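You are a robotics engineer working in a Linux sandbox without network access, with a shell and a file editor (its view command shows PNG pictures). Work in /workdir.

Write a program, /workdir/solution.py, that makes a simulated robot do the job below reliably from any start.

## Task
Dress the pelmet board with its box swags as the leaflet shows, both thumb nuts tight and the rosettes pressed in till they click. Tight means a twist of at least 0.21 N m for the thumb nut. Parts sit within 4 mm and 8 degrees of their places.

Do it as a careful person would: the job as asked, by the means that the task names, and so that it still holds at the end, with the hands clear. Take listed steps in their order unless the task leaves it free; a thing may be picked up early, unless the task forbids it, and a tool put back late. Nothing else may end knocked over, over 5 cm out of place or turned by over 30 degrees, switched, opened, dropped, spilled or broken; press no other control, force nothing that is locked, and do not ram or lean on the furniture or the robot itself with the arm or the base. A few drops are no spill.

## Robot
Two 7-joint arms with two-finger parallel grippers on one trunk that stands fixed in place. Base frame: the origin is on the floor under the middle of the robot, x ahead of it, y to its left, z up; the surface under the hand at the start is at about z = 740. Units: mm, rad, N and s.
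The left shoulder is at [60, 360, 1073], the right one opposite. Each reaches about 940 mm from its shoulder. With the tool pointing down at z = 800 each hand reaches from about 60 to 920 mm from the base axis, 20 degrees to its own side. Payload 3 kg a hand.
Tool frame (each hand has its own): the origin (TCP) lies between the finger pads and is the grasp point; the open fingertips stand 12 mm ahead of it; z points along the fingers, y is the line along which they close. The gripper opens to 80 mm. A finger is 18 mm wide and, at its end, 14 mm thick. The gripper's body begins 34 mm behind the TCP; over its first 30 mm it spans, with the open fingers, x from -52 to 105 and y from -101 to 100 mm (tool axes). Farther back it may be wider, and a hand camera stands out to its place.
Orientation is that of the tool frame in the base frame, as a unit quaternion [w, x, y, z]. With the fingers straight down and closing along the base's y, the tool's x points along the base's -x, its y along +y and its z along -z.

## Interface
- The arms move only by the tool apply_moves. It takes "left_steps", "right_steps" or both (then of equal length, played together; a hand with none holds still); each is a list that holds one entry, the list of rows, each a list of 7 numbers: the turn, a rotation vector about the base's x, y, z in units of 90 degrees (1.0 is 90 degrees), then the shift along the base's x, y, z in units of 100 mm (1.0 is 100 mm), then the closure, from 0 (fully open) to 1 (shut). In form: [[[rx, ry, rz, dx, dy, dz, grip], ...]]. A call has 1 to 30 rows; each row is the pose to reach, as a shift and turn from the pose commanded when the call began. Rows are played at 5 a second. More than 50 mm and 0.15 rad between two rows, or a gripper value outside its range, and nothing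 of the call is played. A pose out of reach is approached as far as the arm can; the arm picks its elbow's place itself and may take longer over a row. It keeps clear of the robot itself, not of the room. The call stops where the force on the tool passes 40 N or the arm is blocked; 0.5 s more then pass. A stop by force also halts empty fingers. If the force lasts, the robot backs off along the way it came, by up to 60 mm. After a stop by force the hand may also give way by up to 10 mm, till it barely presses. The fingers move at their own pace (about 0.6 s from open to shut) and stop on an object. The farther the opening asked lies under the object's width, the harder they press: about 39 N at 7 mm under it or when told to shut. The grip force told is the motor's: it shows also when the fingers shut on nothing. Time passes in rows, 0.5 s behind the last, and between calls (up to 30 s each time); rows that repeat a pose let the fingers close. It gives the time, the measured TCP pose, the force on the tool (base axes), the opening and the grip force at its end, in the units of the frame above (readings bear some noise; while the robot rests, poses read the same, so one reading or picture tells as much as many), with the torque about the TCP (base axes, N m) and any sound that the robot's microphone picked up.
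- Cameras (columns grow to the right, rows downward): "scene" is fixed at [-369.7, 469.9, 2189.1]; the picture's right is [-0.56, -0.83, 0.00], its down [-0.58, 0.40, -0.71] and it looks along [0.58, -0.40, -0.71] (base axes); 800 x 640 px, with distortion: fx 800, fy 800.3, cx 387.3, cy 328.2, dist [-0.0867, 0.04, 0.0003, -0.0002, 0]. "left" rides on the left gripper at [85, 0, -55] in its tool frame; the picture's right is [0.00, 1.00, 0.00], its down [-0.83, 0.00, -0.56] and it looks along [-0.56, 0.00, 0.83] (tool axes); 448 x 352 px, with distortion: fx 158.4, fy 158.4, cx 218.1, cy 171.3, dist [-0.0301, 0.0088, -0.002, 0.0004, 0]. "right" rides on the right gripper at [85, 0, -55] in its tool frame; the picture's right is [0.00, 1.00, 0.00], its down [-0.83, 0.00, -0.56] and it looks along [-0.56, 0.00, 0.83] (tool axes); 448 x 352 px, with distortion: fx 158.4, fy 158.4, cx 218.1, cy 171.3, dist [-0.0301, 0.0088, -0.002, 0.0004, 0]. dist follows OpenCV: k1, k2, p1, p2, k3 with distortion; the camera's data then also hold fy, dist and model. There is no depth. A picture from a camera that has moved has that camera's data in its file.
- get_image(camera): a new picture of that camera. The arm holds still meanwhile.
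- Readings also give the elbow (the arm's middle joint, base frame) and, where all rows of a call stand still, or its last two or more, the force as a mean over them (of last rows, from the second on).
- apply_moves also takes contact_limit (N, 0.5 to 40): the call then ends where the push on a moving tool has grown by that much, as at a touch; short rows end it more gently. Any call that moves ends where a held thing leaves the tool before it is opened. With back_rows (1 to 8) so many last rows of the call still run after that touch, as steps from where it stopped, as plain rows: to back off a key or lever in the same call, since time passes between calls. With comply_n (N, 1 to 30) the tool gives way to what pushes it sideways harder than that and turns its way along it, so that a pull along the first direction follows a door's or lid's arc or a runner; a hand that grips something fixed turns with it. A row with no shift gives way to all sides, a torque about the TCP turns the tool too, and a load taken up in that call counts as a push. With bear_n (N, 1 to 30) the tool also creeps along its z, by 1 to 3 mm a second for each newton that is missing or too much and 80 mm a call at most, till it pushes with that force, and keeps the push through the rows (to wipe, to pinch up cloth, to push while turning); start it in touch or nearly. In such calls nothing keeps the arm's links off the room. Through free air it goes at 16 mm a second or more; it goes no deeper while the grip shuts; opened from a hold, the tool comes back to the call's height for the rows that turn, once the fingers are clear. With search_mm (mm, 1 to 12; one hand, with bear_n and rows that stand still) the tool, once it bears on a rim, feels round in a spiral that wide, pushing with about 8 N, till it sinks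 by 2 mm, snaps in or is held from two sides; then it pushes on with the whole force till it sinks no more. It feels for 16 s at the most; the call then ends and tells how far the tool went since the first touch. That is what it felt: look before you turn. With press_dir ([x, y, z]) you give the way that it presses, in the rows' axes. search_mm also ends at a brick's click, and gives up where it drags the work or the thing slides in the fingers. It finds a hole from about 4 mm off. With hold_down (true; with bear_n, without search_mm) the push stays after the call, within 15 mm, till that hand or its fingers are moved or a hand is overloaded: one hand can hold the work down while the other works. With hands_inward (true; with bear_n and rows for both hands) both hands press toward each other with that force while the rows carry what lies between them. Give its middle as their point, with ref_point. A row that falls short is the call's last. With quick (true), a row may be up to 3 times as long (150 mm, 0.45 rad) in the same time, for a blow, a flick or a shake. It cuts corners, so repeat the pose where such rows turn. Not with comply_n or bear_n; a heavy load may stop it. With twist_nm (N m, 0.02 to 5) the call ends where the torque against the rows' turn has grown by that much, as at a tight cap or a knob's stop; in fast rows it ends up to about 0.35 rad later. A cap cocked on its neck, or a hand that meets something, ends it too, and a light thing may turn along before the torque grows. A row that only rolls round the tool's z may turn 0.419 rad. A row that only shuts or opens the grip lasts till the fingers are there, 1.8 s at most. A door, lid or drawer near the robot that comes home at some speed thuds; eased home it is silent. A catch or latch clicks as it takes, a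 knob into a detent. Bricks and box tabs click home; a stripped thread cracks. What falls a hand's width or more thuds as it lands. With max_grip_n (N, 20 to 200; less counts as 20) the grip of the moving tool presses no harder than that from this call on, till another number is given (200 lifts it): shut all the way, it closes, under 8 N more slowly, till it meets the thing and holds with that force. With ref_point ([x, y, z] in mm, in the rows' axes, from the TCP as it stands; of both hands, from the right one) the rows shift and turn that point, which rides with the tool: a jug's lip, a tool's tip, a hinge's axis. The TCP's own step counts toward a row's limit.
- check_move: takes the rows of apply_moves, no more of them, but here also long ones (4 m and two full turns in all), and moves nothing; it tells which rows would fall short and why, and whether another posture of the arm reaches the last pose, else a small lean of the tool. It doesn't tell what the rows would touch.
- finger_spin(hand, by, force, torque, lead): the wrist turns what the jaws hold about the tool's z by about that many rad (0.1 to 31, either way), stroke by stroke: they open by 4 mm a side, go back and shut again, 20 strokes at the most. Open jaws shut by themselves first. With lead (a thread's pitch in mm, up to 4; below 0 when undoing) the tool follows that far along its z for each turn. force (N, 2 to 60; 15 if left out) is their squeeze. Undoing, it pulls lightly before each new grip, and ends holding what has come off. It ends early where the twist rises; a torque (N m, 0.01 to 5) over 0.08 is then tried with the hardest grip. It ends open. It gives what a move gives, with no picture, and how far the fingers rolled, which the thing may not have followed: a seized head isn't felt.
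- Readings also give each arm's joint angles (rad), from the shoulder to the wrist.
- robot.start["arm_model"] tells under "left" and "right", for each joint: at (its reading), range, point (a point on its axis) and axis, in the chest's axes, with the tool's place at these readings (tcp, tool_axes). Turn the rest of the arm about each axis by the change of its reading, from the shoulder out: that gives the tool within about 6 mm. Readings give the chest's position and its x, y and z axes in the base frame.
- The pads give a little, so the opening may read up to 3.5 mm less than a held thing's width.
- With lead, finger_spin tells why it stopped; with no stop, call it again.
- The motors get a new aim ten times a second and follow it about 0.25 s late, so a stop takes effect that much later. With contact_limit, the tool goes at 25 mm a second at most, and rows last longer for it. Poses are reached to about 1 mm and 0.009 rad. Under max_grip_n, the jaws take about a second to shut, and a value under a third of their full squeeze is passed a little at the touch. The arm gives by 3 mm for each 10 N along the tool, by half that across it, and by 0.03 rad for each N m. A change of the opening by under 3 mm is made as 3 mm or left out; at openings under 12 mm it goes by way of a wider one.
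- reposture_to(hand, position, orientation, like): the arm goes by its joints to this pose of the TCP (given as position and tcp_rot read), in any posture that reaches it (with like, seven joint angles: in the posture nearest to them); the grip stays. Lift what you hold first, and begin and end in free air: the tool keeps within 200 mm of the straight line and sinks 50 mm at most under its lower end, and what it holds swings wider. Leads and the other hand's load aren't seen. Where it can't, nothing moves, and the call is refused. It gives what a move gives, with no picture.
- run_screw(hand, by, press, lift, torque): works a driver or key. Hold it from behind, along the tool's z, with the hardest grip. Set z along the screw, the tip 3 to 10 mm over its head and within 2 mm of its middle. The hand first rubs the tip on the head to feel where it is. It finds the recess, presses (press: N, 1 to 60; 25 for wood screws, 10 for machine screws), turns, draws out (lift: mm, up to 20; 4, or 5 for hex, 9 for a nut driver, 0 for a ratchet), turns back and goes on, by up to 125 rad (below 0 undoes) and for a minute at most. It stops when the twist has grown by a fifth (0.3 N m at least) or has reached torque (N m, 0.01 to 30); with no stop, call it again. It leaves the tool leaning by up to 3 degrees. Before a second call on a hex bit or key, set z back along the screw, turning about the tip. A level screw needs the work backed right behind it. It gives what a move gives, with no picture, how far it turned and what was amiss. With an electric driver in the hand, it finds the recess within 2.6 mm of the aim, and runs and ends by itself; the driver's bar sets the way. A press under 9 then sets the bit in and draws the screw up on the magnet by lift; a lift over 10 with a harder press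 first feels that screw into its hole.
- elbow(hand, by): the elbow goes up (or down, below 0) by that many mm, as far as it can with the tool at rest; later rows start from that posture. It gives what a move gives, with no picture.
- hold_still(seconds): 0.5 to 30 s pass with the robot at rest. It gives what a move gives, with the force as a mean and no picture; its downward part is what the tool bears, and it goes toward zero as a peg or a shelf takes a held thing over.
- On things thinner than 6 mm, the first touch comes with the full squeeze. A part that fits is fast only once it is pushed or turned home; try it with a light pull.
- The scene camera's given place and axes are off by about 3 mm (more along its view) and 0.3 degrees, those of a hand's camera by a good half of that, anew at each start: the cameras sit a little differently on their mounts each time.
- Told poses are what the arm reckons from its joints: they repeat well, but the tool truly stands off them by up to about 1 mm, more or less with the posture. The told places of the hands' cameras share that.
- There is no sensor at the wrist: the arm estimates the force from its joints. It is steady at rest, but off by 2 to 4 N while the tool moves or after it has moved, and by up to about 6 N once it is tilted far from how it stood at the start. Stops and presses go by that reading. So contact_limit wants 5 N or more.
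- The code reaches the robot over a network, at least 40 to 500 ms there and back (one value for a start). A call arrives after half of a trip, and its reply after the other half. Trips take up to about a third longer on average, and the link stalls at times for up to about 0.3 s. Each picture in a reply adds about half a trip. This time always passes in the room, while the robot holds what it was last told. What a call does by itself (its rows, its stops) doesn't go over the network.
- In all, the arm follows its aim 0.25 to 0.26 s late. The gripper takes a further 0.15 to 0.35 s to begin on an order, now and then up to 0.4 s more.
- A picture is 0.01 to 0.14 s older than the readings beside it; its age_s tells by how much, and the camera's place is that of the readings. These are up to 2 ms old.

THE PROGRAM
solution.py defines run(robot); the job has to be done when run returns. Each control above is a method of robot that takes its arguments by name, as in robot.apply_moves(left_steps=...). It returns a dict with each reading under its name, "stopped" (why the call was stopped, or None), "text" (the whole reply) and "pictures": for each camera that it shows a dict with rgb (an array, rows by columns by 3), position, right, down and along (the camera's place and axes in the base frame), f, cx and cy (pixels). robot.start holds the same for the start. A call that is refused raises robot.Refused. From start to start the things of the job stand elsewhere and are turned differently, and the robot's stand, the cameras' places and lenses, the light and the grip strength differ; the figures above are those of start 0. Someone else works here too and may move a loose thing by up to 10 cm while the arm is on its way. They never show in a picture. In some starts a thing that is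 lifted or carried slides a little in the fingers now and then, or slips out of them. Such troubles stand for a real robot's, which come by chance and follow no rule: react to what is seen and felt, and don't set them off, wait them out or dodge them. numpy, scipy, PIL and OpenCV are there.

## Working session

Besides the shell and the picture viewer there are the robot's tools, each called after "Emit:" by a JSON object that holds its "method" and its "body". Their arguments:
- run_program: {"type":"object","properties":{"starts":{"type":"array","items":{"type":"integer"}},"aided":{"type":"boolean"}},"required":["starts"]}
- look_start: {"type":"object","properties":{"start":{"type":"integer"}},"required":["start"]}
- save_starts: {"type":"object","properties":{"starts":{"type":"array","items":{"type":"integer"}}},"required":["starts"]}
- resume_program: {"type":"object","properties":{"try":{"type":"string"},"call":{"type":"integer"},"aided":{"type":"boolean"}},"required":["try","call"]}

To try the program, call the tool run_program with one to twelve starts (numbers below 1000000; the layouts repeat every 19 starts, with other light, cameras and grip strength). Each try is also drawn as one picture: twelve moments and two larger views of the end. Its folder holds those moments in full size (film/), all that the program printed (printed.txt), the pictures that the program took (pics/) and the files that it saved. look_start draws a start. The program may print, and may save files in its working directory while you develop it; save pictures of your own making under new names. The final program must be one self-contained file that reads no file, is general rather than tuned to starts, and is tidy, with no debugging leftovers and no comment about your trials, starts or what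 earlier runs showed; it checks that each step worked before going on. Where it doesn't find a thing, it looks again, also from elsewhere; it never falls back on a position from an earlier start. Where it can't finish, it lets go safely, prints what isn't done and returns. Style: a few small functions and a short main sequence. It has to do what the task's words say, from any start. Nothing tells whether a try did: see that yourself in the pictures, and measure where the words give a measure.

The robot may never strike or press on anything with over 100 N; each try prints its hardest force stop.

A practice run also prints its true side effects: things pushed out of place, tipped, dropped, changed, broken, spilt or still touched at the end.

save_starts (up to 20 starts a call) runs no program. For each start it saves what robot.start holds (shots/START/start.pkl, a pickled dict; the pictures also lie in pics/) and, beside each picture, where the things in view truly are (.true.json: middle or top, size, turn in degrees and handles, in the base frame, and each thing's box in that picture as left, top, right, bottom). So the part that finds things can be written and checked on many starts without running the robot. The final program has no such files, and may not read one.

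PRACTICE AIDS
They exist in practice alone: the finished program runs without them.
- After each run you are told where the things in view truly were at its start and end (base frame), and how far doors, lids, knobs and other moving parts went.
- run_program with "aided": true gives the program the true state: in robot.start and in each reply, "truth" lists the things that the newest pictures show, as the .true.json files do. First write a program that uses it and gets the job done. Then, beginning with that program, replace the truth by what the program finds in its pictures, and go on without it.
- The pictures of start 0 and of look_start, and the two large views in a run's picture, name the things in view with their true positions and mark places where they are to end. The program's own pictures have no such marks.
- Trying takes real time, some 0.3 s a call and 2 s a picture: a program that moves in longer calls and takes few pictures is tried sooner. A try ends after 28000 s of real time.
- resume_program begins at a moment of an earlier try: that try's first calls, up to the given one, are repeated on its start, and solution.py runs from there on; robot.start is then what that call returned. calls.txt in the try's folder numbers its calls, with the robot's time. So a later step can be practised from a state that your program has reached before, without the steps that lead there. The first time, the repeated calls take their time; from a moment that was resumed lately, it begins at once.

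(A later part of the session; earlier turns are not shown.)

```bash
cd /workdir && cp -r src src_ctx17_start && cat src/p1.py src/p1b.py src/p2.py src/p2b.py
```

```text
"""Dresses the pelmet board: swags, bell, tails, cover strip, thumb nuts, rosettes.

Poses are 4x4 matrices in the base frame (mm, degrees). In the frame of the board and of each
part, x points to the back, y along the board and z up.
"""
from collections import namedtuple
from contextlib import suppress
from itertools import pairwise, product

import cv2
import numpy as np
from numpy.linalg import inv, norm
from scipy.ndimage import map_coordinates
from scipy.optimize import least_squares
from scipy.spatial import ConvexHull
from scipy.spatial.transform import Rotation


# ---------------------------------------------------------------- geometry

def pose(x=0.0, y=0.0, z=0.0, yaw=0.0, pitch=0.0):
    """A shift, then a pitch about y, then a yaw about the pitched z."""
    T = np.eye(4)
    T[:3, :3] = Rotation.from_euler('YZ', [pitch, yaw], degrees=True).as_matrix()
    T[:3, 3] = x, y, z
    return T


def twist(step):
    """The pose for a shift (mm) and a rotation vector (degrees)."""
    T = pose(*step[:3])
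    T[:3, :3] = Rotation.from_rotvec(step[3:], degrees=True).as_matrix()
    return T


def framed(origin, axes):
    T = pose(*origin)
    T[:3, :3] = Rotation.from_matrix(np.transpose(axes)).as_matrix()
    return T


def carry(T, points):
    return np.asarray(points, float) @ T[..., :3, :3].swapaxes(-1, -2) + T[..., None, :3, 3]


def gap(start, goal):
    """The shift and the turn (degrees) from one pose to another, in base axes."""
    turn = Rotation.from_matrix(goal[:3, :3] @ start[:3, :3].T).as_rotvec(degrees=True)
    return goal[:3, 3] - start[:3, 3], turn


def distance(start, goal):
    return norm(goal[:3, 3] - start[:3, 3])


def raised(T, height):
    return pose(z=height) @ T


def at_height(T, z):
    return raised(T, z - T[2, 3])


def heading(T):
    return np.degrees(np.arctan2(T[1, 0], T[0, 0]))


def box(xs, ys, zs=(0,)):
    return np.array([(x, y, z) for x in xs for y in ys for z in zs], float)


def ring(x, y, z, radius):
    a = np.linspace(0, 2 * np.pi, 20, endpoint=False)
    return np.c_[x + radius * np.cos(a), y + radius * np.sin(a), np.full_like(a, z)]


# ---------------------------------------------------------------- shapes

Outline = namedtuple('Outline', 'points colour sign')    # convex; sign -1 for a hole
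# rest and yaws: the height of its origin and the turns that it may have where it is stored.
# body and rack: convex solids. cloth: the red of its drape.
Kind = namedtuple('Kind', 'name shape rest body cloth rack yaws', defaults=(None, (), range(-40, 41, 5)))


def drapery(name, rest, length, depth, pitch, drape, cloth, rack):
    """A swag, tail or bell. The origin is on top of the plate that it hangs by, between the holes."""
    plate = box((11.2 - depth, 11.2), (-length / 2, length / 2), (0, -11.2))
    holes = [Outline(ring(0, side * pitch / 2, 0, 4.3), 'lit red', -1) for side in SIDES]
    return Kind(name, [Outline(plate, 'red', 1)] + holes, rest, [drape, plate], cloth, rack)


def moved(T, shape):
    return [outline._replace(points=carry(T, outline.points)) for outline in shape]


def slab(xs, corners):
    return np.array([(x, y, z) for x in xs for y, z in corners], float)


def round_brass(*levels):
    return Outline(np.vstack([ring(0, 0, z, radius) for z, radius in levels]), 'gold', 1)


def peg_shape(ys):
    levels = (0, 3.8), (7.3, 3.8), (9.5, 2.6)
    return [Outline(np.vstack([ring(0, y, z, r) for z, r in levels]), 'brown', 1) for y in ys]


def strip_shape(stud=0):
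    """The origin is on top, between the round holes; studs may stand out of these."""
    bores = [np.vstack([ring(0, side * STUD_Y, 0, 4.6), ring(0, side * STUD_Y, stud, 3.7)]) for side in SIDES]
    sockets = [box((-4.2, 4.2), (-4.2, 4.2)) + (SOCKET_X, side * SOCKET_Y, 0) for side in SIDES]
    return [Outline(box((-39, 13), (-236.3, 236.3)), 'red', 1)] + [Outline(hole, 'red', -1) for hole in bores + sockets]


def rosette_shape():
    """Arm, disc and button; the origin is on the arm, over its peg."""
    def upright(*rings):
        return np.vstack([ring(0, -8.2, x, r)[:, [2, 0, 1]] for x, r in rings])
    return [Outline(box((-45, 7.4), (-6.9, 6.9)), 'gilt', 1),
            Outline(upright((-46.6, 20.5), (-51.6, 20.5)), 'gold', 1),
            Outline(upright((-55.4, 6.4), (-57.7, 3.8)), 'red', 1)]


# The board's frame has its origin on the ledge, in the middle of the row of pegs.
SIDES = 1, -1
LEDGE_Z = 924.6                      # above the floor
PEG_YS = [side * y for y in (18, 82, 146, 184, 220) for side in SIDES]
SWAG_Y, TAIL_Y = 114, 202
STUD_X, STUD_Y = 27.3, 110
SOCKET_X, SOCKET_Y = -24.8, 202.2    # the square holes, in the strip's frame
PLATE_SEAT, STRIP_SEAT = 11, 22.3    # heights of their tops over the ledge
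NUT_SEAT, ROSETTE_SEAT = 15, 4       # heights of their tops over the strip

TABLE_Z = -184.6

SWAG_CLOTH = np.array([(x, y, z) for y in np.linspace(-109, 109, 7)
                       for x in (-15, y * y / 2100 - 26) for z in (-12, y * y / 165 - 130)])
SWAG_DRAPE = np.array([(x, y, z) for y in np.linspace(-111, 111, 7)
                       for x in (-13, y * y / 1250 - 31.5) for z in (-11, y * y / 185 - 131)])
TAIL_DRAPE = slab((-34, -24), [(-31.5, -11), (31.5, -11), (31.5, -168), (-31.5, -82)])
TAIL_CLOTH = slab((-32.5, -27), [(-28.5, -11), (29, -11), (29, -158), (-28.5, -80)])
BELL_CONE = np.array([(-24 - depth * np.sin(a), width * np.cos(a), z) for a in np.linspace(0, np.pi, 5)
                      for depth, width, z in ((9, 19, -11), (16, 30, -111))])
SWAG_RACK = [box((-11, 11), (y - 11, y + 11), (0, -141)) for y in (-32, 32)] + [box((-11, 35), (-45, 45), (-132, -141))]
TALL_RACK = [box((-24, 11), (-32, 32), (0, -177)), box((-24, 32), (-32, 32), (-160, -177))]

SWAG = drapery('swag', -44.3, 104.4, 34, 64, SWAG_DRAPE, SWAG_CLOTH, SWAG_RACK)
BELL = drapery('bell', -8.3, 58, 48.4, 36, BELL_CONE, BELL_CONE, TALL_RACK)
TAILS = {side: drapery('tail', -8.3, 64.4, 50, 36, TAIL_DRAPE * (1, side, 1), TAIL_CLOTH * (1, side, 1), TALL_RACK)
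         for side in SIDES}
STRIP = Kind('cover strip', strip_shape(), -164, [box((-39, 13), (-236, 236), (0, -11))], yaws=range(-40, 41, 2))
NUT_DISC, NUT_HOLE = round_brass((0, 14.7), (-9, 14.7)), Outline(ring(0, 0, 0, 3.8), 'lit gold', -1)
NUT = Kind('thumb nut', [NUT_DISC, NUT_HOLE], -171, [NUT_DISC.points[::2] * (1, 1, 4 / 3)], yaws=[0])
UPTURNED_NUT = NUT._replace(shape=[round_brass((0, 7.5), (-6.3, 14.7), (-15, 14.7)), NUT_HOLE])
STANDING_NUT = NUT._replace(shape=moved(pose(-4.5, pitch=-90), [NUT_DISC, round_brass((-7, 7), (-15, 7))]),
                            yaws=range(0, 360, 15))
ROSETTE = Kind('rosette', rosette_shape(), -102.3,
               [box((-45, 7.4), (-6.9, 6.9), (0, -3)), rosette_shape()[1].points[::2], box((-3.7, 3.7), (-3.7, 3.7), (-3, -12.5))],
               rack=[box((-56, 16), (-36, 36), (-30, -83)), box((-38, 16), (-36, 36), (-3, -83))])
LEAFLET = Kind('leaflet', [], 0, [box((110, 200), (-300, 300), (-20, 400))])    # its red drawings are no parts

# The table, the board, its stand and the battens that the strip lies on.
FIXTURES = [box((-229, 600), (-700, 650), (TABLE_Z - 60, TABLE_Z)), box((-13, 70), (-238, 238), (-60, 12)),
            box((-12, 78), (-193, 193), (TABLE_Z, -169))]
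FIXTURES += [box(xs, (side * y - half, side * y + half), zs) for side in SIDES for xs, y, half, zs in (
    ((20, 46), 140, 13, (-169, -60)), ((-144, -28), 146, 11, (TABLE_Z, -175)), ((23, 32), STUD_Y, 4, (12, 39)))]

PAD_RIM = np.array([(6.2, 51, 12.5), (6.0, 40.2, 12.2), (2.4, 37, 7.0), (-0.5, 37, 2.9),
                    (-6.2, 39.6, -5.4), (-6.3, 47.9, -5.6), (-1.0, 55.6, 2.1)])
OPEN_PADS = [Outline(PAD_RIM * (1, side, 1), 'dark', 1) for side in SIDES]    # in the tool's frame
FINGER = np.vstack([box((-9, 9), (0, 14), (12, -6)), box((-9, 9), (14, 36), [-34])])
PALM = [box((-26, 26), (-101, 101), (-34, -105)), box((-54, 0), (-18, 18), (-40, -80)),
        box((62, 105), (-22, 22), (-38, -80)), box((0, 90), (-22, 22), (-70, -130)),
        box((-48, 48), (-48, 48), (-105, -220)), np.vstack([ring(-41, -41, z, 32)[::2] for z in (-108, -150)])]
PLAY = 18      # the fingers come in so much wider than the part
WAY_IN = 45    # and from so far off


# ---------------------------------------------------------------- vision

# Mixes of red, green and blue that bring a colour out, and the range of tint that tells it from the rest.
COLOURS = {'red': (1, -1.3, 0), 'lit red': (1, -0.9, 0), 'gold': (0, 1, -1.3), 'lit gold': (0, 1, -0.8),
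           'gilt': (-0.8, 1.6, -0.8), 'brown': (1, 0, -1.6), 'dark': (-0.3, -0.4, -0.3)}
TINTS = {'red': (0.05, 0.25), 'gold': (0, 0.12), 'gilt': (0.01, 0.06), 'brown': (-0.15, 0.1)}
LAST_ROW = 288    # the gripper's body hides the rows below

# How far a guess may be off: x, y, z in mm, then about x, y, z in degrees.
LYING = 4, 4, 1, 0.05, 0.05, 3
FIXED = 2, 2, 1, 0.05, 0.05, 0.1
SHIFTED = 3, 3, 3, 0.01, 0.01, 0.01
SHAKY = 4, 4, 4, 5, 5, 5
SEATED = 1, 1, 3, 0.5, 0.5, 1
HELD = 2, 0.4, 1, 0.5, 2, 0.7
FIRM = 0.05, 0.2, 0.05, 0.2, 0.05, 0.5

Fit = namedtuple('Fit', 'pose shares')


def camera_pose(picture):
    return framed(picture['position'], [picture['right'], picture['down'], picture['along']])


class View:
    """A picture of a hand camera, balanced on the white body of the gripper."""

    def __init__(self, picture, eye_shift=(0, 0, 0), in_front=()):
        self.to_camera, self.in_front = inv(pose(*eye_shift) @ camera_pose(picture)), list(in_front)
        self.focal = np.array([picture['f'], picture['fy']])
        self.centre = np.array([picture['cx'], picture['cy']])
        self.dist = picture['dist']
        rgb = np.asarray(picture['rgb'], np.float32)
        white = rgb[310:345, 100:350].mean((0, 1))
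        self.rgb = cv2.GaussianBlur(rgb / white * white.mean() / np.median(rgb[:LAST_ROW]), (0, 0), 0.6)

    def project(self, points):
        c = carry(self.to_camera, points)
        x, y = np.moveaxis(c[..., :2] / np.maximum(c[..., 2:], 1), -1, 0).clip(-2, 2)
        k1, k2, p1, p2, k3 = self.dist
        r = x * x + y * y
        bend = 1 + r * (k1 + r * (k2 + r * k3))
        return np.stack([x * bend + 2 * p1 * x * y + p2 * (r + 2 * x * x),
                         y * bend + 2 * p2 * x * y + p1 * (r + 2 * y * y)], -1) * self.focal + self.centre

    def inside(self, pixels):
        return ((pixels > 2) & (pixels < (self.rgb.shape[1] - 3, LAST_ROW))).all(-1)

    def sample(self, pixels):
        return cv2.remap(self.rgb, pixels.astype(np.float32), None, cv2.INTER_LINEAR)

    def tint(self, points, colour):
        pixels = self.project(points)
        return tint(self.sample(pixels), colour) * self.inside(pixels)


def tint(rgb, colour):
    """How much each pixel shows a colour, from 0 to 1, whatever the brightness."""
    return np.interp(rgb @ COLOURS[colour] / (rgb.sum(-1) + 0.1), TINTS[colour], (0, 1))


def silhouette(view, outline, T):
    """Points along the outline's rim as the view sees it, with their outward normals in the picture."""
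    pixels = view.project(carry(T, outline.points))
    hull = cv2.convexHull(pixels.astype(np.float32), returnPoints=False)[:, 0]
    rim = []
    for a, b in zip(hull, np.roll(hull, -1)):
        count = int(np.clip(norm(pixels[b] - pixels[a]) / 4, 1, 40))
        share = (np.arange(count)[:, None] + 0.5) / count
        start, way = outline.points[a], outline.points[b] - outline.points[a]
        rim.append(np.c_[start + share * way, np.tile(way / (norm(way) + 1e-9), (count, 1))])
    points, ways = np.hsplit(np.vstack(rim), 2)
    along = view.project(carry(T, points + ways / 10)) - view.project(carry(T, points))
    normals = along[:, ::-1] * (1, -1) / (norm(along, axis=1)[:, None] + 1e-9)
    return points, normals


def edges(view, outline, T, span):
    """Rim points, normals, and offset and contrast of the best colour edge within span pixels of each."""
    points, normals = silhouette(view, outline, T)
    pixels = view.project(carry(T, points))
    offsets = np.arange(-span - 1, span + 1.1, 0.25)
    profile = view.sample(pixels[:, None] + normals[:, None] * offsets[:, None]) @ COLOURS[outline.colour]
    drop, offsets = outline.sign * (profile[:, :-8] - profile[:, 8:]), offsets[4:-4]
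    best = (drop * (1 - 0.3 * (offsets / span) ** 2)).argmax(1)
    contrast = drop[np.arange(len(best)), best] * (best > 0) * (best < len(offsets) - 1)
    crest = np.maximum(drop - 0.7 * contrast[:, None], 0) * (abs(offsets - offsets[best, None]) < 1.6)
    seen = view.inside(pixels)
    return points[seen], normals[seen], (crest @ offsets / (crest.sum(1) + 1e-9))[seen], contrast[seen]


def fit(view, shape, guess, slack):
    """Fits a shape to the colour edges; slack is how far the guess may be off (mm, degrees, own axes).

    Returns the pose and, for each outline, the share of its rim that lies on an edge.
    """
    step, prior = np.zeros(6), np.diag(1 / np.square(slack))
    for span in (7, 7, 5, 4, 3, 2.5, 2.5, 2.5):
        T = guess @ twist(step)
        nudged = [guess @ twist(step + nudge) for nudge in np.eye(6) / 10]
        matrix, vector, shares = prior.copy(), -prior @ step, []
        for outline in shape:
            points, normals, offset, contrast = edges(view, outline, T, span)
            pixels = view.project(carry(T, points))
            slope = 10 * np.array([((view.project(carry(N, points)) - pixels) * normals).sum(1) for N in nudged])
            weight = np.clip(contrast / 0.04 - 0.5, 0, 1) / (1 + (4 * offset / span) ** 2) ** 2
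            matrix += slope * weight @ slope.T
            vector += slope * weight @ offset
            shares.append(np.sum((contrast > 0.03) & (abs(offset) < 1)) / max(len(points), 10))
        step += np.linalg.solve(matrix, vector)
    return Fit(guess @ twist(step), np.array(shares))


def stencil(shape, yaw, half, cell):
    """A plan of the shape that is positive just inside its rims and negative just outside."""
    plan = np.zeros((2 * half + 1, 2 * half + 1), np.uint8)
    for outline in shape:
        corners = np.int32(16 * (carry(pose(yaw=yaw), outline.points)[:, 1::-1] / cell + half))
        cv2.fillConvexPoly(plan, cv2.convexHull(corners), 255 * (outline.sign > 0), cv2.LINE_AA, 4)
    return np.float32(plan) - cv2.GaussianBlur(np.float32(plan), (0, 0), 2.5)


def search(view, shape, frame, xs, ys, yaws, cell=2.0):
    """Fits of a shape that lies level in an area of the frame's plane, the best first."""
    half = int(max(norm(outline.points[:, :2], axis=1).max() for outline in shape) / cell) + 8
    axes = [np.arange(min(ends) - half * cell, max(ends) + half * cell, cell) for ends in (xs, ys)]
    grid = np.stack(np.meshgrid(*axes, [0.0], indexing='ij'), -1)[:, :, 0]
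    tint = np.float32(view.tint(carry(frame, grid), shape[0].colour))
    scores = np.array([cv2.matchTemplate(tint, stencil(shape, yaw, half, cell), cv2.TM_CCORR) for yaw in yaws])
    grid, best, fits = grid[half:-half, half:-half], scores.max(0), []
    for _ in range(5):
        i, k = np.unravel_index(best.argmax(), best.shape)
        guess = frame @ pose(*grid[i, k], yaw=yaws[scores[:, i, k].argmax()])
        found = fit(view, shape, guess, LYING)
        if all(distance(found.pose, other.pose) > 20 for other in fits):
            fits.append(found)
        best[norm(grid - grid[i, k], axis=-1) < 22] = -np.inf
    return sorted(fits, key=lambda found: -found.shares.mean())
```

```bash
cd /workdir && cat src/p2c.py src/p2d.py src/p3.py
```

```text
def blot(canvas, pixels, value=1):
    cv2.fillConvexPoly(canvas, cv2.convexHull(np.int32(16 * pixels)), value, shift=4)


def covered(view, solids):
    canvas = np.zeros(view.rgb.shape[:2], np.uint8)
    canvas[LAST_ROW:] = 1
    for solid in solids:
        blot(canvas, view.project(np.linspace(solid, solid[:, None], 9).reshape(-1, 3)))
    return cv2.dilate(canvas, np.ones((5, 5))) > 0


def clues(view, kind, known, screens):
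    """For each pixel, from -1 to 1, whether it shows a part's colour and whether a lining.

    Known solids explain their own pixels, and screens may hide the part.
    """
    brass = tint(view.rgb, 'gold') * tint(view.rgb, 'gilt')
    coloured = np.minimum(2 * (tint(view.rgb, 'red') if kind.shape[0].colour == 'red' else brass), 1)
    cream = np.interp(view.rgb @ (0.5, 0.5, -1) / (view.rgb.sum(-1) + 0.1), (-0.005, 0.012, 0.04, 0.06), (-1, 1, 1, 0))
    lining, explained = cream / 2 - coloured, covered(view, known)
    both = np.float32([(2 * coloured - 1) * ~explained, lining * (~explained | (lining > 0))])
    return np.where(covered(view, screens) & (both < 0), both / 8, both) * ~covered(view, view.in_front)


def tally(view, clue, kind, poses):
    """For each pose of a part, the sum of the clues under it and the most that they could give.

    Nearness gains nothing, and a lining counts only beside the part's colour.
    """
    drape = kind.body[0] if kind.cloth is None else kind.cloth
    lining = drape[drape[:, 0] > drape[:, 0].max() - 0.1]
    fronts, backs, *others = [view.project(carry(poses, solid)) for solid in (drape, lining, *kind.body[1:])]
    sums = []
    for index, eye in enumerate(inv(view.to_camera @ poses)[:, :3, 3]):
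        canvas, layers = np.zeros(clue.shape[1:], np.uint8), [(pixels, 1) for pixels in (fronts, *others)]
        if kind.cloth is not None and eye[0] > lining[0, 0]:
            layers.insert(2 if eye[2] < lining[:, 2].max() else 1, (backs, 2))
        for pixels, value in layers:
            blot(canvas, pixels[index], value)
        x, y, width, height = cv2.boundingRect(canvas)
        area = np.s_[y:y + height, x:x + width]
        front, back = clue[0][area][canvas[area] == 1], clue[1][area][canvas[area] == 2]
        lined = min(back.sum(), 4 * front.clip(0).sum())
        sums.append((front.sum() + lined, abs(front).sum() + abs(back).sum()))
    away = norm(carry(view.to_camera @ poses, [middle(kind)]), axis=-1)
    return np.array(sums) * np.minimum(away / 350, 1) ** 2


def middle(kind):
    corners = np.vstack(kind.body)
    return (corners.min(0) + corners.max(0)) / 2


def jolt(poses, centre, spread, random):
    """The poses, each shifted and turned at random about a point of its own."""
    steps = np.tile(np.eye(4), (len(poses), 1, 1))
    size = spread * random.uniform(0.2, 1, (len(poses), 1))
    steps[:, :3, :3] = Rotation.from_rotvec(size * random.normal(size=(len(poses), 3)), degrees=True).as_matrix()
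    steps[:, :3, 3] = centre - steps[:, :3, :3] @ centre + 0.7 * size * random.normal(size=(len(poses), 3))
    return poses @ steps


def turns(kind, part):
    """The pose turned step by step about the axes of each of the part's solids."""
    return np.array([part @ pose(*solid.mean(0)) @ twist((0, 0, 0, *angle * axis)) @ pose(*-solid.mean(0))
                     for solid in kind.body for axis in np.eye(3) for angle in range(0, 360, 30)])


def match(sights, kind, poses, ground=(), spread=30):
    """Improves guesses at the pose of a part that may rest on some solids. Returns the best and its fit, up to 1."""
    def score(poses, size):
        astray = (abs(clearance(kind.body, poses, ground)) - 3).clip(0) if ground else 0
        sums, most = sum(tally(view, clue, kind, poses) for view, clue in sights).T
        return sums - most * astray / (12 + size), most

    random, scores = np.random.default_rng(), score(poses, spread)[0]
    sizes = np.r_[np.geomspace(spread, spread / 5, 14), np.geomspace(spread / 2, 1.5, 22)]
    for kept, size in zip(np.geomspace(min(len(poses), 300), 2, len(sizes)).astype(int), sizes):
        best = np.argsort(-scores)[:kept]
        trials = jolt(np.repeat(poses[best], max(400 // kept, 8), 0), middle(kind), size, random).reshape(kept, -1, 4, 4)
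        trials[:, 0] = poses[best]
        scores = score(trials.reshape(-1, 4, 4), size)[0].reshape(kept, -1)
        poses, scores = trials[np.arange(kept), scores.argmax(1)], scores.max(1)
    best = poses[scores.argmax()]
    return best, scores.max() / (score(best[None], 0)[1][0] + 100)


def recheck(kind, part, sights):
    """The pose of a part that may have slid a little on the table; the last sight is from close by."""
    def posed(steps):
        return centre @ np.array([twist(step * (6, 6, 1, 2, 2, 6)) for step in steps]) @ inv(centre) @ part

    random, step, centre = np.random.default_rng(), np.zeros(6), pose(*carry(part, middle(kind))[0])
    weights = [1 / (tally(view, clue, kind, part[None])[0, 1] + 100) / len(sights) for view, clue in sights]
    for size in np.geomspace(1.5, 0.1, 10):
        steps = np.r_[[step], step + size * random.normal(size=(80, 6))]
        fits = sum(weight * tally(view, clue, kind, posed(steps))[:, 0] for weight, (view, clue) in zip(weights, sights))
        step = steps[(fits - 0.008 * np.square(steps).sum(1)).argmax()]
    (view, clue), found = sights[-1], posed([step])
    if tally(view, clue * [[[1]], [[0]]], kind, found)[0, 0] < -tally(view, clue, kind, found)[0, 1] / 2:
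        raise Trouble(f'the {kind.name} is not where it was')
    return found[0]


def guesses(sights, kind, spots, count=32000):
    """Poses of a part, many of them flat on the table, with some point of it on a spot that shows its colour well."""
    random = np.random.default_rng()
    votes = sum(map_coordinates(cv2.dilate(clue[0], np.ones((3, 3))), view.project(spots).T[::-1], order=0) for view, clue in sights)
    spots = spots[np.argsort(-votes)[np.geomspace(8, 300, count).astype(int) - 8]]
    ups = random.normal(size=(count, 3))
    ups[::2] = -random.choice(ConvexHull(np.vstack(kind.body)).equations[:, :3], count // 2)
    aheads = np.cross(ups, random.normal(size=(count, 3)))
    axes = np.stack([aheads, np.cross(ups, aheads), ups], 1)
    poses = np.tile(np.eye(4), (count, 1, 1))
    poses[:, :3, :3] = axes / norm(axes, axis=2, keepdims=True)
    anchors = random.choice(np.vstack([np.linspace(solid.mean(0), solid, 4, endpoint=False).reshape(-1, 3) for solid in kind.body]), count)
    poses[:, :3, 3] = spots - carry(poses, anchors[:, None])[:, 0]
    over_table = carry(poses, np.vstack(kind.body))[..., 2].min(1) - LEDGE_Z - TABLE_Z
    return poses[np.argsort(np.maximum(over_table, -4 * over_table) * random.uniform(size=count))[:count // 4]]


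# ---------------------------------------------------------------- grips and collisions

def fingers(opening):
    finger = FINGER + np.multiply.outer(opening / 2, (0, 1, 0))[..., None, :]
    return [finger, finger * (1, -1, 1)]


def hand(width):
    """The solids that a hand sweeps as it comes in to grip something that wide."""
    solids = fingers(np.minimum(width + PLAY, 80)) + PALM
    return [np.concatenate([solid, solid - (0, 0, WAY_IN)], -2) for solid in solids]


def facings(solid):
    normals = ConvexHull(solid.reshape(-1, *solid.shape[-2:])[0]).equations[:, :3]
    return np.unique((normals * np.sign(normals @ (1, 2.3, 4.7))[:, None]).round(3), axis=0)


def clearance(solids, poses, obstacles):
    """For each pose of the solids, how far they keep from the obstacles (up to 15 mm; below 0 where they overlap)."""
    least = np.full(len(poses), 15.0)
    for solid in solids:
        corners, own = carry(poses, solid), facings(solid) @ poses[:, :3, :3].swapaxes(1, 2)
        for obstacle in obstacles:
            apart = np.maximum(corners.min(1) - obstacle.max(0), obstacle.min(0) - corners.max(1)).max(1)
            near = np.flatnonzero((apart < least) & (least > -10))
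            if len(near):
                other = np.tile(facings(obstacle), (len(near), 1, 1))
                crossed = np.cross(own[near, :, None], other[:, None]).reshape(len(near), -1, 3)
                ways = np.concatenate([own[near], other, crossed + 1e-6], 1).swapaxes(1, 2)
                ways /= norm(ways, axis=1, keepdims=True)
                a, b = corners[near] @ ways, obstacle @ ways
                least[near] = np.minimum(least[near], np.maximum(a.min(1) - b.max(1), b.min(1) - a.max(1)).max(1))
    return least


def filling(solid):
    cells, planes = solid.min(0) + box(*[np.arange(1, length, 2) for length in np.ptp(solid, axis=0)]), ConvexHull(solid).equations
    return cells[(cells @ planes[:, :3].T + planes[:, 3]).max(1) < 0]


def pinches(solid):
    """Tool poses, widths and firmness of the grips across a solid along one of its axes, from all sides."""
    low, size, cells = solid.min(0), np.ptp(solid, axis=0), filling(solid)
    for axis in range(3):
        across = np.arange(3) != axis
        for spot in low + size * box(*[(np.arange(count) + 0.5) / count for count in across * (size // 42) * 2 + 1]):
            aside = abs(cells - spot)[:, across].max(1)
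            if aside.min() > 1.5:
                continue
            pinched = cells[aside < 8]
            extent = np.ptp(pinched, axis=0) + 2
            width, taper = extent[axis], np.ptp(cells[aside < 16, axis]) + 2 - extent[axis]
            spot[axis] = pinched[:, axis].min() + width / 2 - 1
            depths = (0, 9) if 8 * len(pinched) > 0.88 * extent.prod() else [0]
            if width < 68 and taper < 9 and extent[across].max() > 13:
                for side, angle, shallow in product(SIDES, range(0, 360, 15), depths):
                    tool = framed(spot, np.roll(np.diag([side, side, 1]), axis - 1, 1)) @ pose(pitch=angle)
                    yield tool @ pose(z=-shallow), width, taper < 5 and not shallow


def square_grips(kind):
    """The pinches that take a part as it lies, without running into it. The rosette's faces are too thin or too soft."""
    grips = []
    for roll, solid in product(range(0, 90, 15), kind.body):
        if not roll or solid is ROSETTE.body[1] or solid is SWAG_DRAPE:
            slant = twist((0, 0, 0, roll, 0, 0))
            grips += [(slant @ tool, width, firm) for tool, width, firm in pinches(carry(inv(slant), solid))
                      if not (roll or kind is ROSETTE) or abs(tool[0, 1]) < 0.5 and width > 13]
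    tools, widths, firm = map(np.array, zip(*grips))
    free = clearance(hand(widths), tools, kind.body) > 3
    return tools[free], widths[free], firm[free]


def loose_grips(kind, part, obstacles):
    """Tool poses and widths, the best first, that have any bit of a part between the pads and keep clear of the rest."""
    random = np.random.default_rng()
    cells = random.choice(np.vstack([filling(solid) for solid in kind.body]), 500)
    tools = np.tile(np.eye(4), (15000, 1, 1))
    tools[:, :3, :3], tools[:, :3, 3] = Rotation.random(len(tools)).as_matrix(), random.choice(cells, len(tools))
    for spread in (14, 12, 10, 8, 7, 6, 5, 4, 3, 2, 0):
        tools = tools[(part @ tools)[:, 2, 2] < -0.6]
        x, y, z = carry(inv(tools), cells).T
        between = (abs(x) < 9) & (z < 10) & (z > -30)
        low, high = np.where(between, y, 40).min(0), np.where(between, y, -40).max(0)
        tools[:, :3, 3] += tools[:, :3, 1] * (low + high)[:, None] / 2
        widths = (high - low + 4).clip(0)
        room = np.minimum(clearance(hand(widths), part @ tools, obstacles), clearance(hand(widths), tools, kind.body))
        askew, leaning = np.arccos(abs(tools[:, :3, 1]).max(1).clip(0, 1)), (part @ tools)[:, 2, 2]
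        best = np.argsort((4 - room).clip(0) ** 2 + 8 * askew + 12 * leaning - 2 * np.log(between.sum(0) + 1e-30))[:200]
        if not spread:
            return [(tools[i], widths[i]) for i in best[:60:5] if room[i] > 1 and widths[i] > 4]
        tools = np.r_[tools[best], jolt(np.repeat(tools[best], 6, 0), np.zeros(3), spread, random)]


# ---------------------------------------------------------------- arms

DOWN = np.diag([-1.0, 1.0, -1.0, 1.0])    # fingers down, closing along y, the camera nearest the robot
SAFE_Z = LEDGE_Z + 110                    # from here up, hand and load clear everything on the bench
LEAST_REACH, EASY_REACH = 235, 700        # from shoulder to wrist
NEAREST = 320                             # from shoulder to tool, in plan
GIVE = 0.3                                # mm that the arm yields for each newton


class Trouble(Exception):
    """A step did not work."""


class Lost(Trouble):
    """A part does not lie as it was stored."""


class Arm:
    """One arm with its gripper and camera."""

    def __init__(self, robot, name, sounds):
        self.robot, self.name, self.side, self.sounds = robot, name, 1 if name == 'left' else -1, sounds
        start = robot.start
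        self.model, self.chest = start['arm_model'][name], framed(start['chest position'], start['chest axes'])
        self.shoulder, self.tip = carry(self.chest, self.model['point'])[0], framed(self.model['tcp'], self.model['tool_axes'])
        self.closure, self.load, self.wary, self.eye_errors = 0.0, None, False, []
        self.read(start)
        self.picture = start['pictures'][name]
        self.mount = inv(camera_pose(self.picture)) @ self.tool

    def read(self, reply):
        self.reply, self.opening, self.angles = reply, reply[self.name + '_opening'], reply[self.name + '_joint angles']
        self.tool = pose(*reply[self.name + '_position'])
        self.tool[:3, :3] = Rotation.from_quat(np.roll(reply[self.name + '_tcp_rot'], -1)).as_matrix()
        self.sounds.append(str(reply.get('heard')))

    def call(self, control, **arguments):
        self.read(getattr(self.robot, control)(**arguments))
        return self.reply.get('stopped')

    def stretch(self, goal):
        """How far the wrist has to be from the shoulder for this pose of the tool."""
        wrist = goal[:3, 3] - 207 * goal[:3, 2] - self.shoulder
        along = wrist @ goal[:3, 2]
        return np.hypot(norm(wrist - along * goal[:3, 2]) - 88, along)

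    def tool_at(self, angles):
        T = self.chest
        for point, axis, turn in zip(self.model['point'], self.model['axis'], angles - self.model['at']):
            joint = np.eye(4)
            joint[:3, :3] = cv2.Rodrigues(turn * np.array(axis))[0]
            joint[:3, 3] = point - joint[:3, :3] @ point
            T = T @ joint
        return T @ self.tip

    def posture(self, goal, last=None):
        """Joint angles that reach a pose with ease, close to the last ones if these are given; or None."""
        def miss(angles):
            return np.r_[((self.tool_at(angles) - goal)[:3] * (50, 50, 50, 1)).ravel(), 0.3 * (angles - home)[:6]]

        home, (low, high) = self.model['at'], np.transpose(self.model['range'])
        for seed in [last] if last else [home[:6] + [roll] for roll in (-2.2, 0.6)]:
            if LEAST_REACH < self.stretch(goal) < EASY_REACH + 10:
                found = least_squares(miss, seed, bounds=(low + 0.2, high - 0.2), max_nfev=40)
                flipped = abs(found.x[2]) > 1 or last and abs(found.x - last)[::2].max() > 1.1
                if norm(found.fun[:12]) < 0.5 and not flipped:
                    return found.x.tolist()

    def reaches(self, *goals):
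        """Whether it can go from one of the poses to the next without changing its posture much."""
        angles = None
        return all(angles := self.posture(goal, angles) for goal in goals)

    def view(self):
        """The last picture. The open pads in it show how the camera really sits."""
        if self.opening > 79.5:
            plain, along = View(self.picture), np.array(self.picture['along'])
            seeds = [pose(*depth * along) @ self.tool @ pose(*self.eye_error()) for depth in (0, -6, 6, -12, 12)]
            pads = max((fit(plain, OPEN_PADS, seed, SHIFTED) for seed in seeds), key=lambda found: found.shares.sum())
            if pads.shares.min() > 0.45:
                self.eye_errors.append((inv(self.tool) @ pads.pose)[:3, 3])
        pads = [carry(self.tool, finger) for finger in fingers(self.opening)]
        return View(self.picture, -self.tool[:3, :3] @ self.eye_error(), pads)

    def eye_error(self):
        return np.median(self.eye_errors, axis=0) if self.eye_errors else np.zeros(3)

    def look(self):
        self.picture = self.robot.get_image(camera=self.name)['pictures'][self.name]
        self.tool = camera_pose(self.picture) @ self.mount
        return self.view()

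    def shift(self, shift=(0, 0, 0), turn=(0, 0, 0), rows=1, **options):
        """One straight move from the commanded pose; returns why it was stopped, if it was."""
        whole = np.r_[np.divide(turn, 90), np.divide(shift, 100)]
        path = [(whole * min(row / rows, 1)).tolist() + [self.closure] for row in range(1, rows + 2)]
        return self.call('apply_moves', **{self.name + '_steps': [path]}, **options)

    def move(self, goal, stride=40, **options):
        """Goes straight to a pose. Once it has run into something, it always feels its way."""
        if self.wary:
            options.setdefault('contact_limit', 20)
        for _ in range(2):
            shift, turn = gap(self.tool, goal)
            rows = int(max(norm(shift) / stride, norm(turn) / 7)) + 1
            legs = rows // 29 + 1
            for _ in range(legs):
                if stopped := self.shift(shift / legs, turn / legs, rows // legs + (legs > 1), **options):
                    self.wary |= 'passed its limit' in stopped
                    raise Trouble(stopped.split(';')[0])
            if distance(self.tool, goal) < 6:
                return
        raise Trouble(f'the {self.name} hand cannot reach')

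    def swing(self, goal):
        """Goes by the joints, a stretch at a time, through free air to a pose that may be turned any way."""
        start, end = self.angles, self.posture(goal)
        if not end:
            return self.move(goal)
        lowest = min(self.tool[2, 3], goal[2, 3])
        path = np.linspace(start, end, int(abs(np.subtract(end, start)).max()) + 2)[1:]
        for angles, T in zip(path, [*map(self.tool_at, path[:-1]), goal]):
            T = raised(T, max(lowest - T[2, 3], 0))
            turn = np.roll(Rotation.from_matrix(T[:3, :3]).as_quat(), 1)
            try:
                stopped = self.call('reposture_to', hand=self.name, position=T[:3, 3].tolist(),
                                    orientation=turn.tolist(), like=angles.tolist())
            except self.robot.Refused:
                stopped = self.move(T)
            if stopped:
                raise Trouble(stopped.split(';')[0])

    def creep(self, goal, near=0):
        """A slow move close to things. A touch ends it, which is a trouble unless the goal is near."""
        try:
            self.move(goal, stride=5, contact_limit=10)
        except Trouble:
            if distance(self.tool, goal) > near:
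                raise

    def settle(self, goal, lever=30):
        """Takes out the last half millimetre, also for points a lever's length from the fingers."""
        for _ in range(10):
            shift, turn = gap(self.tool, goal)
            if norm(shift[:2]) + lever * abs(np.radians(turn[2])) < 0.45:
                return
            self.shift(shift / 2, turn / 2)

    def sink(self, depth, force=7):
        """Goes down till it touches."""
        return self.shift((0, 0, -depth), rows=min(round(depth), 29), contact_limit=force)

    def bear(self, force, **options):
        """Presses straight down, then eases off."""
        if not self.shift(rows=8, bear_n=force, press_dir=[0, 0, -1], **options):
            self.shift((0, 0, force * GIVE))

    def travel(self, goal):
        """Goes up, across and down. A half turn goes the way that keeps the camera on the arm's own side."""
        self.rise()
        over = self.above(goal)
        if self.tool[2, 2] > -0.8 or abs(self.angles[2]) > 1.3:
            self.swing(raised(over, 60))
        elif norm(gap(self.tool, over)[1]) > 135:
            self.move(self.tool @ pose(yaw=self.side * (90 if self.camera_is_near() else -90)))
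        self.move(over)
        if distance(over, goal) > 0:
            self.move(goal, stride=30, contact_limit=20)

    def outward(self, T):
        """The pose, moved far enough from the shoulder for the elbow to fold."""
        out = T[:2, 3] - self.shoulder[:2]
        return pose(*out * max(NEAREST / norm(out) - 1, 0)) @ T

    def above(self, T):
        return at_height(self.outward(T), max(SAFE_Z, T[2, 3]))

    def camera_is_near(self):
        return self.tool[:2, 0] @ (self.tool[:2, 3] - self.shoulder[:2]) < 0

    def rise(self):
        if self.tool[2, 3] < SAFE_Z - 5:
            self.move(self.above(self.tool))

    def park(self):
        goal = pose(*self.shoulder + (340, 200 * self.side, 110)) @ DOWN
        if distance(self.tool, goal) > 10:
            self.travel(goal)

    def open(self, opening=80):
        closure = max(1 - opening / 80, 0.0)
        if closure != self.closure:
            self.closure = closure
            self.shift()
```

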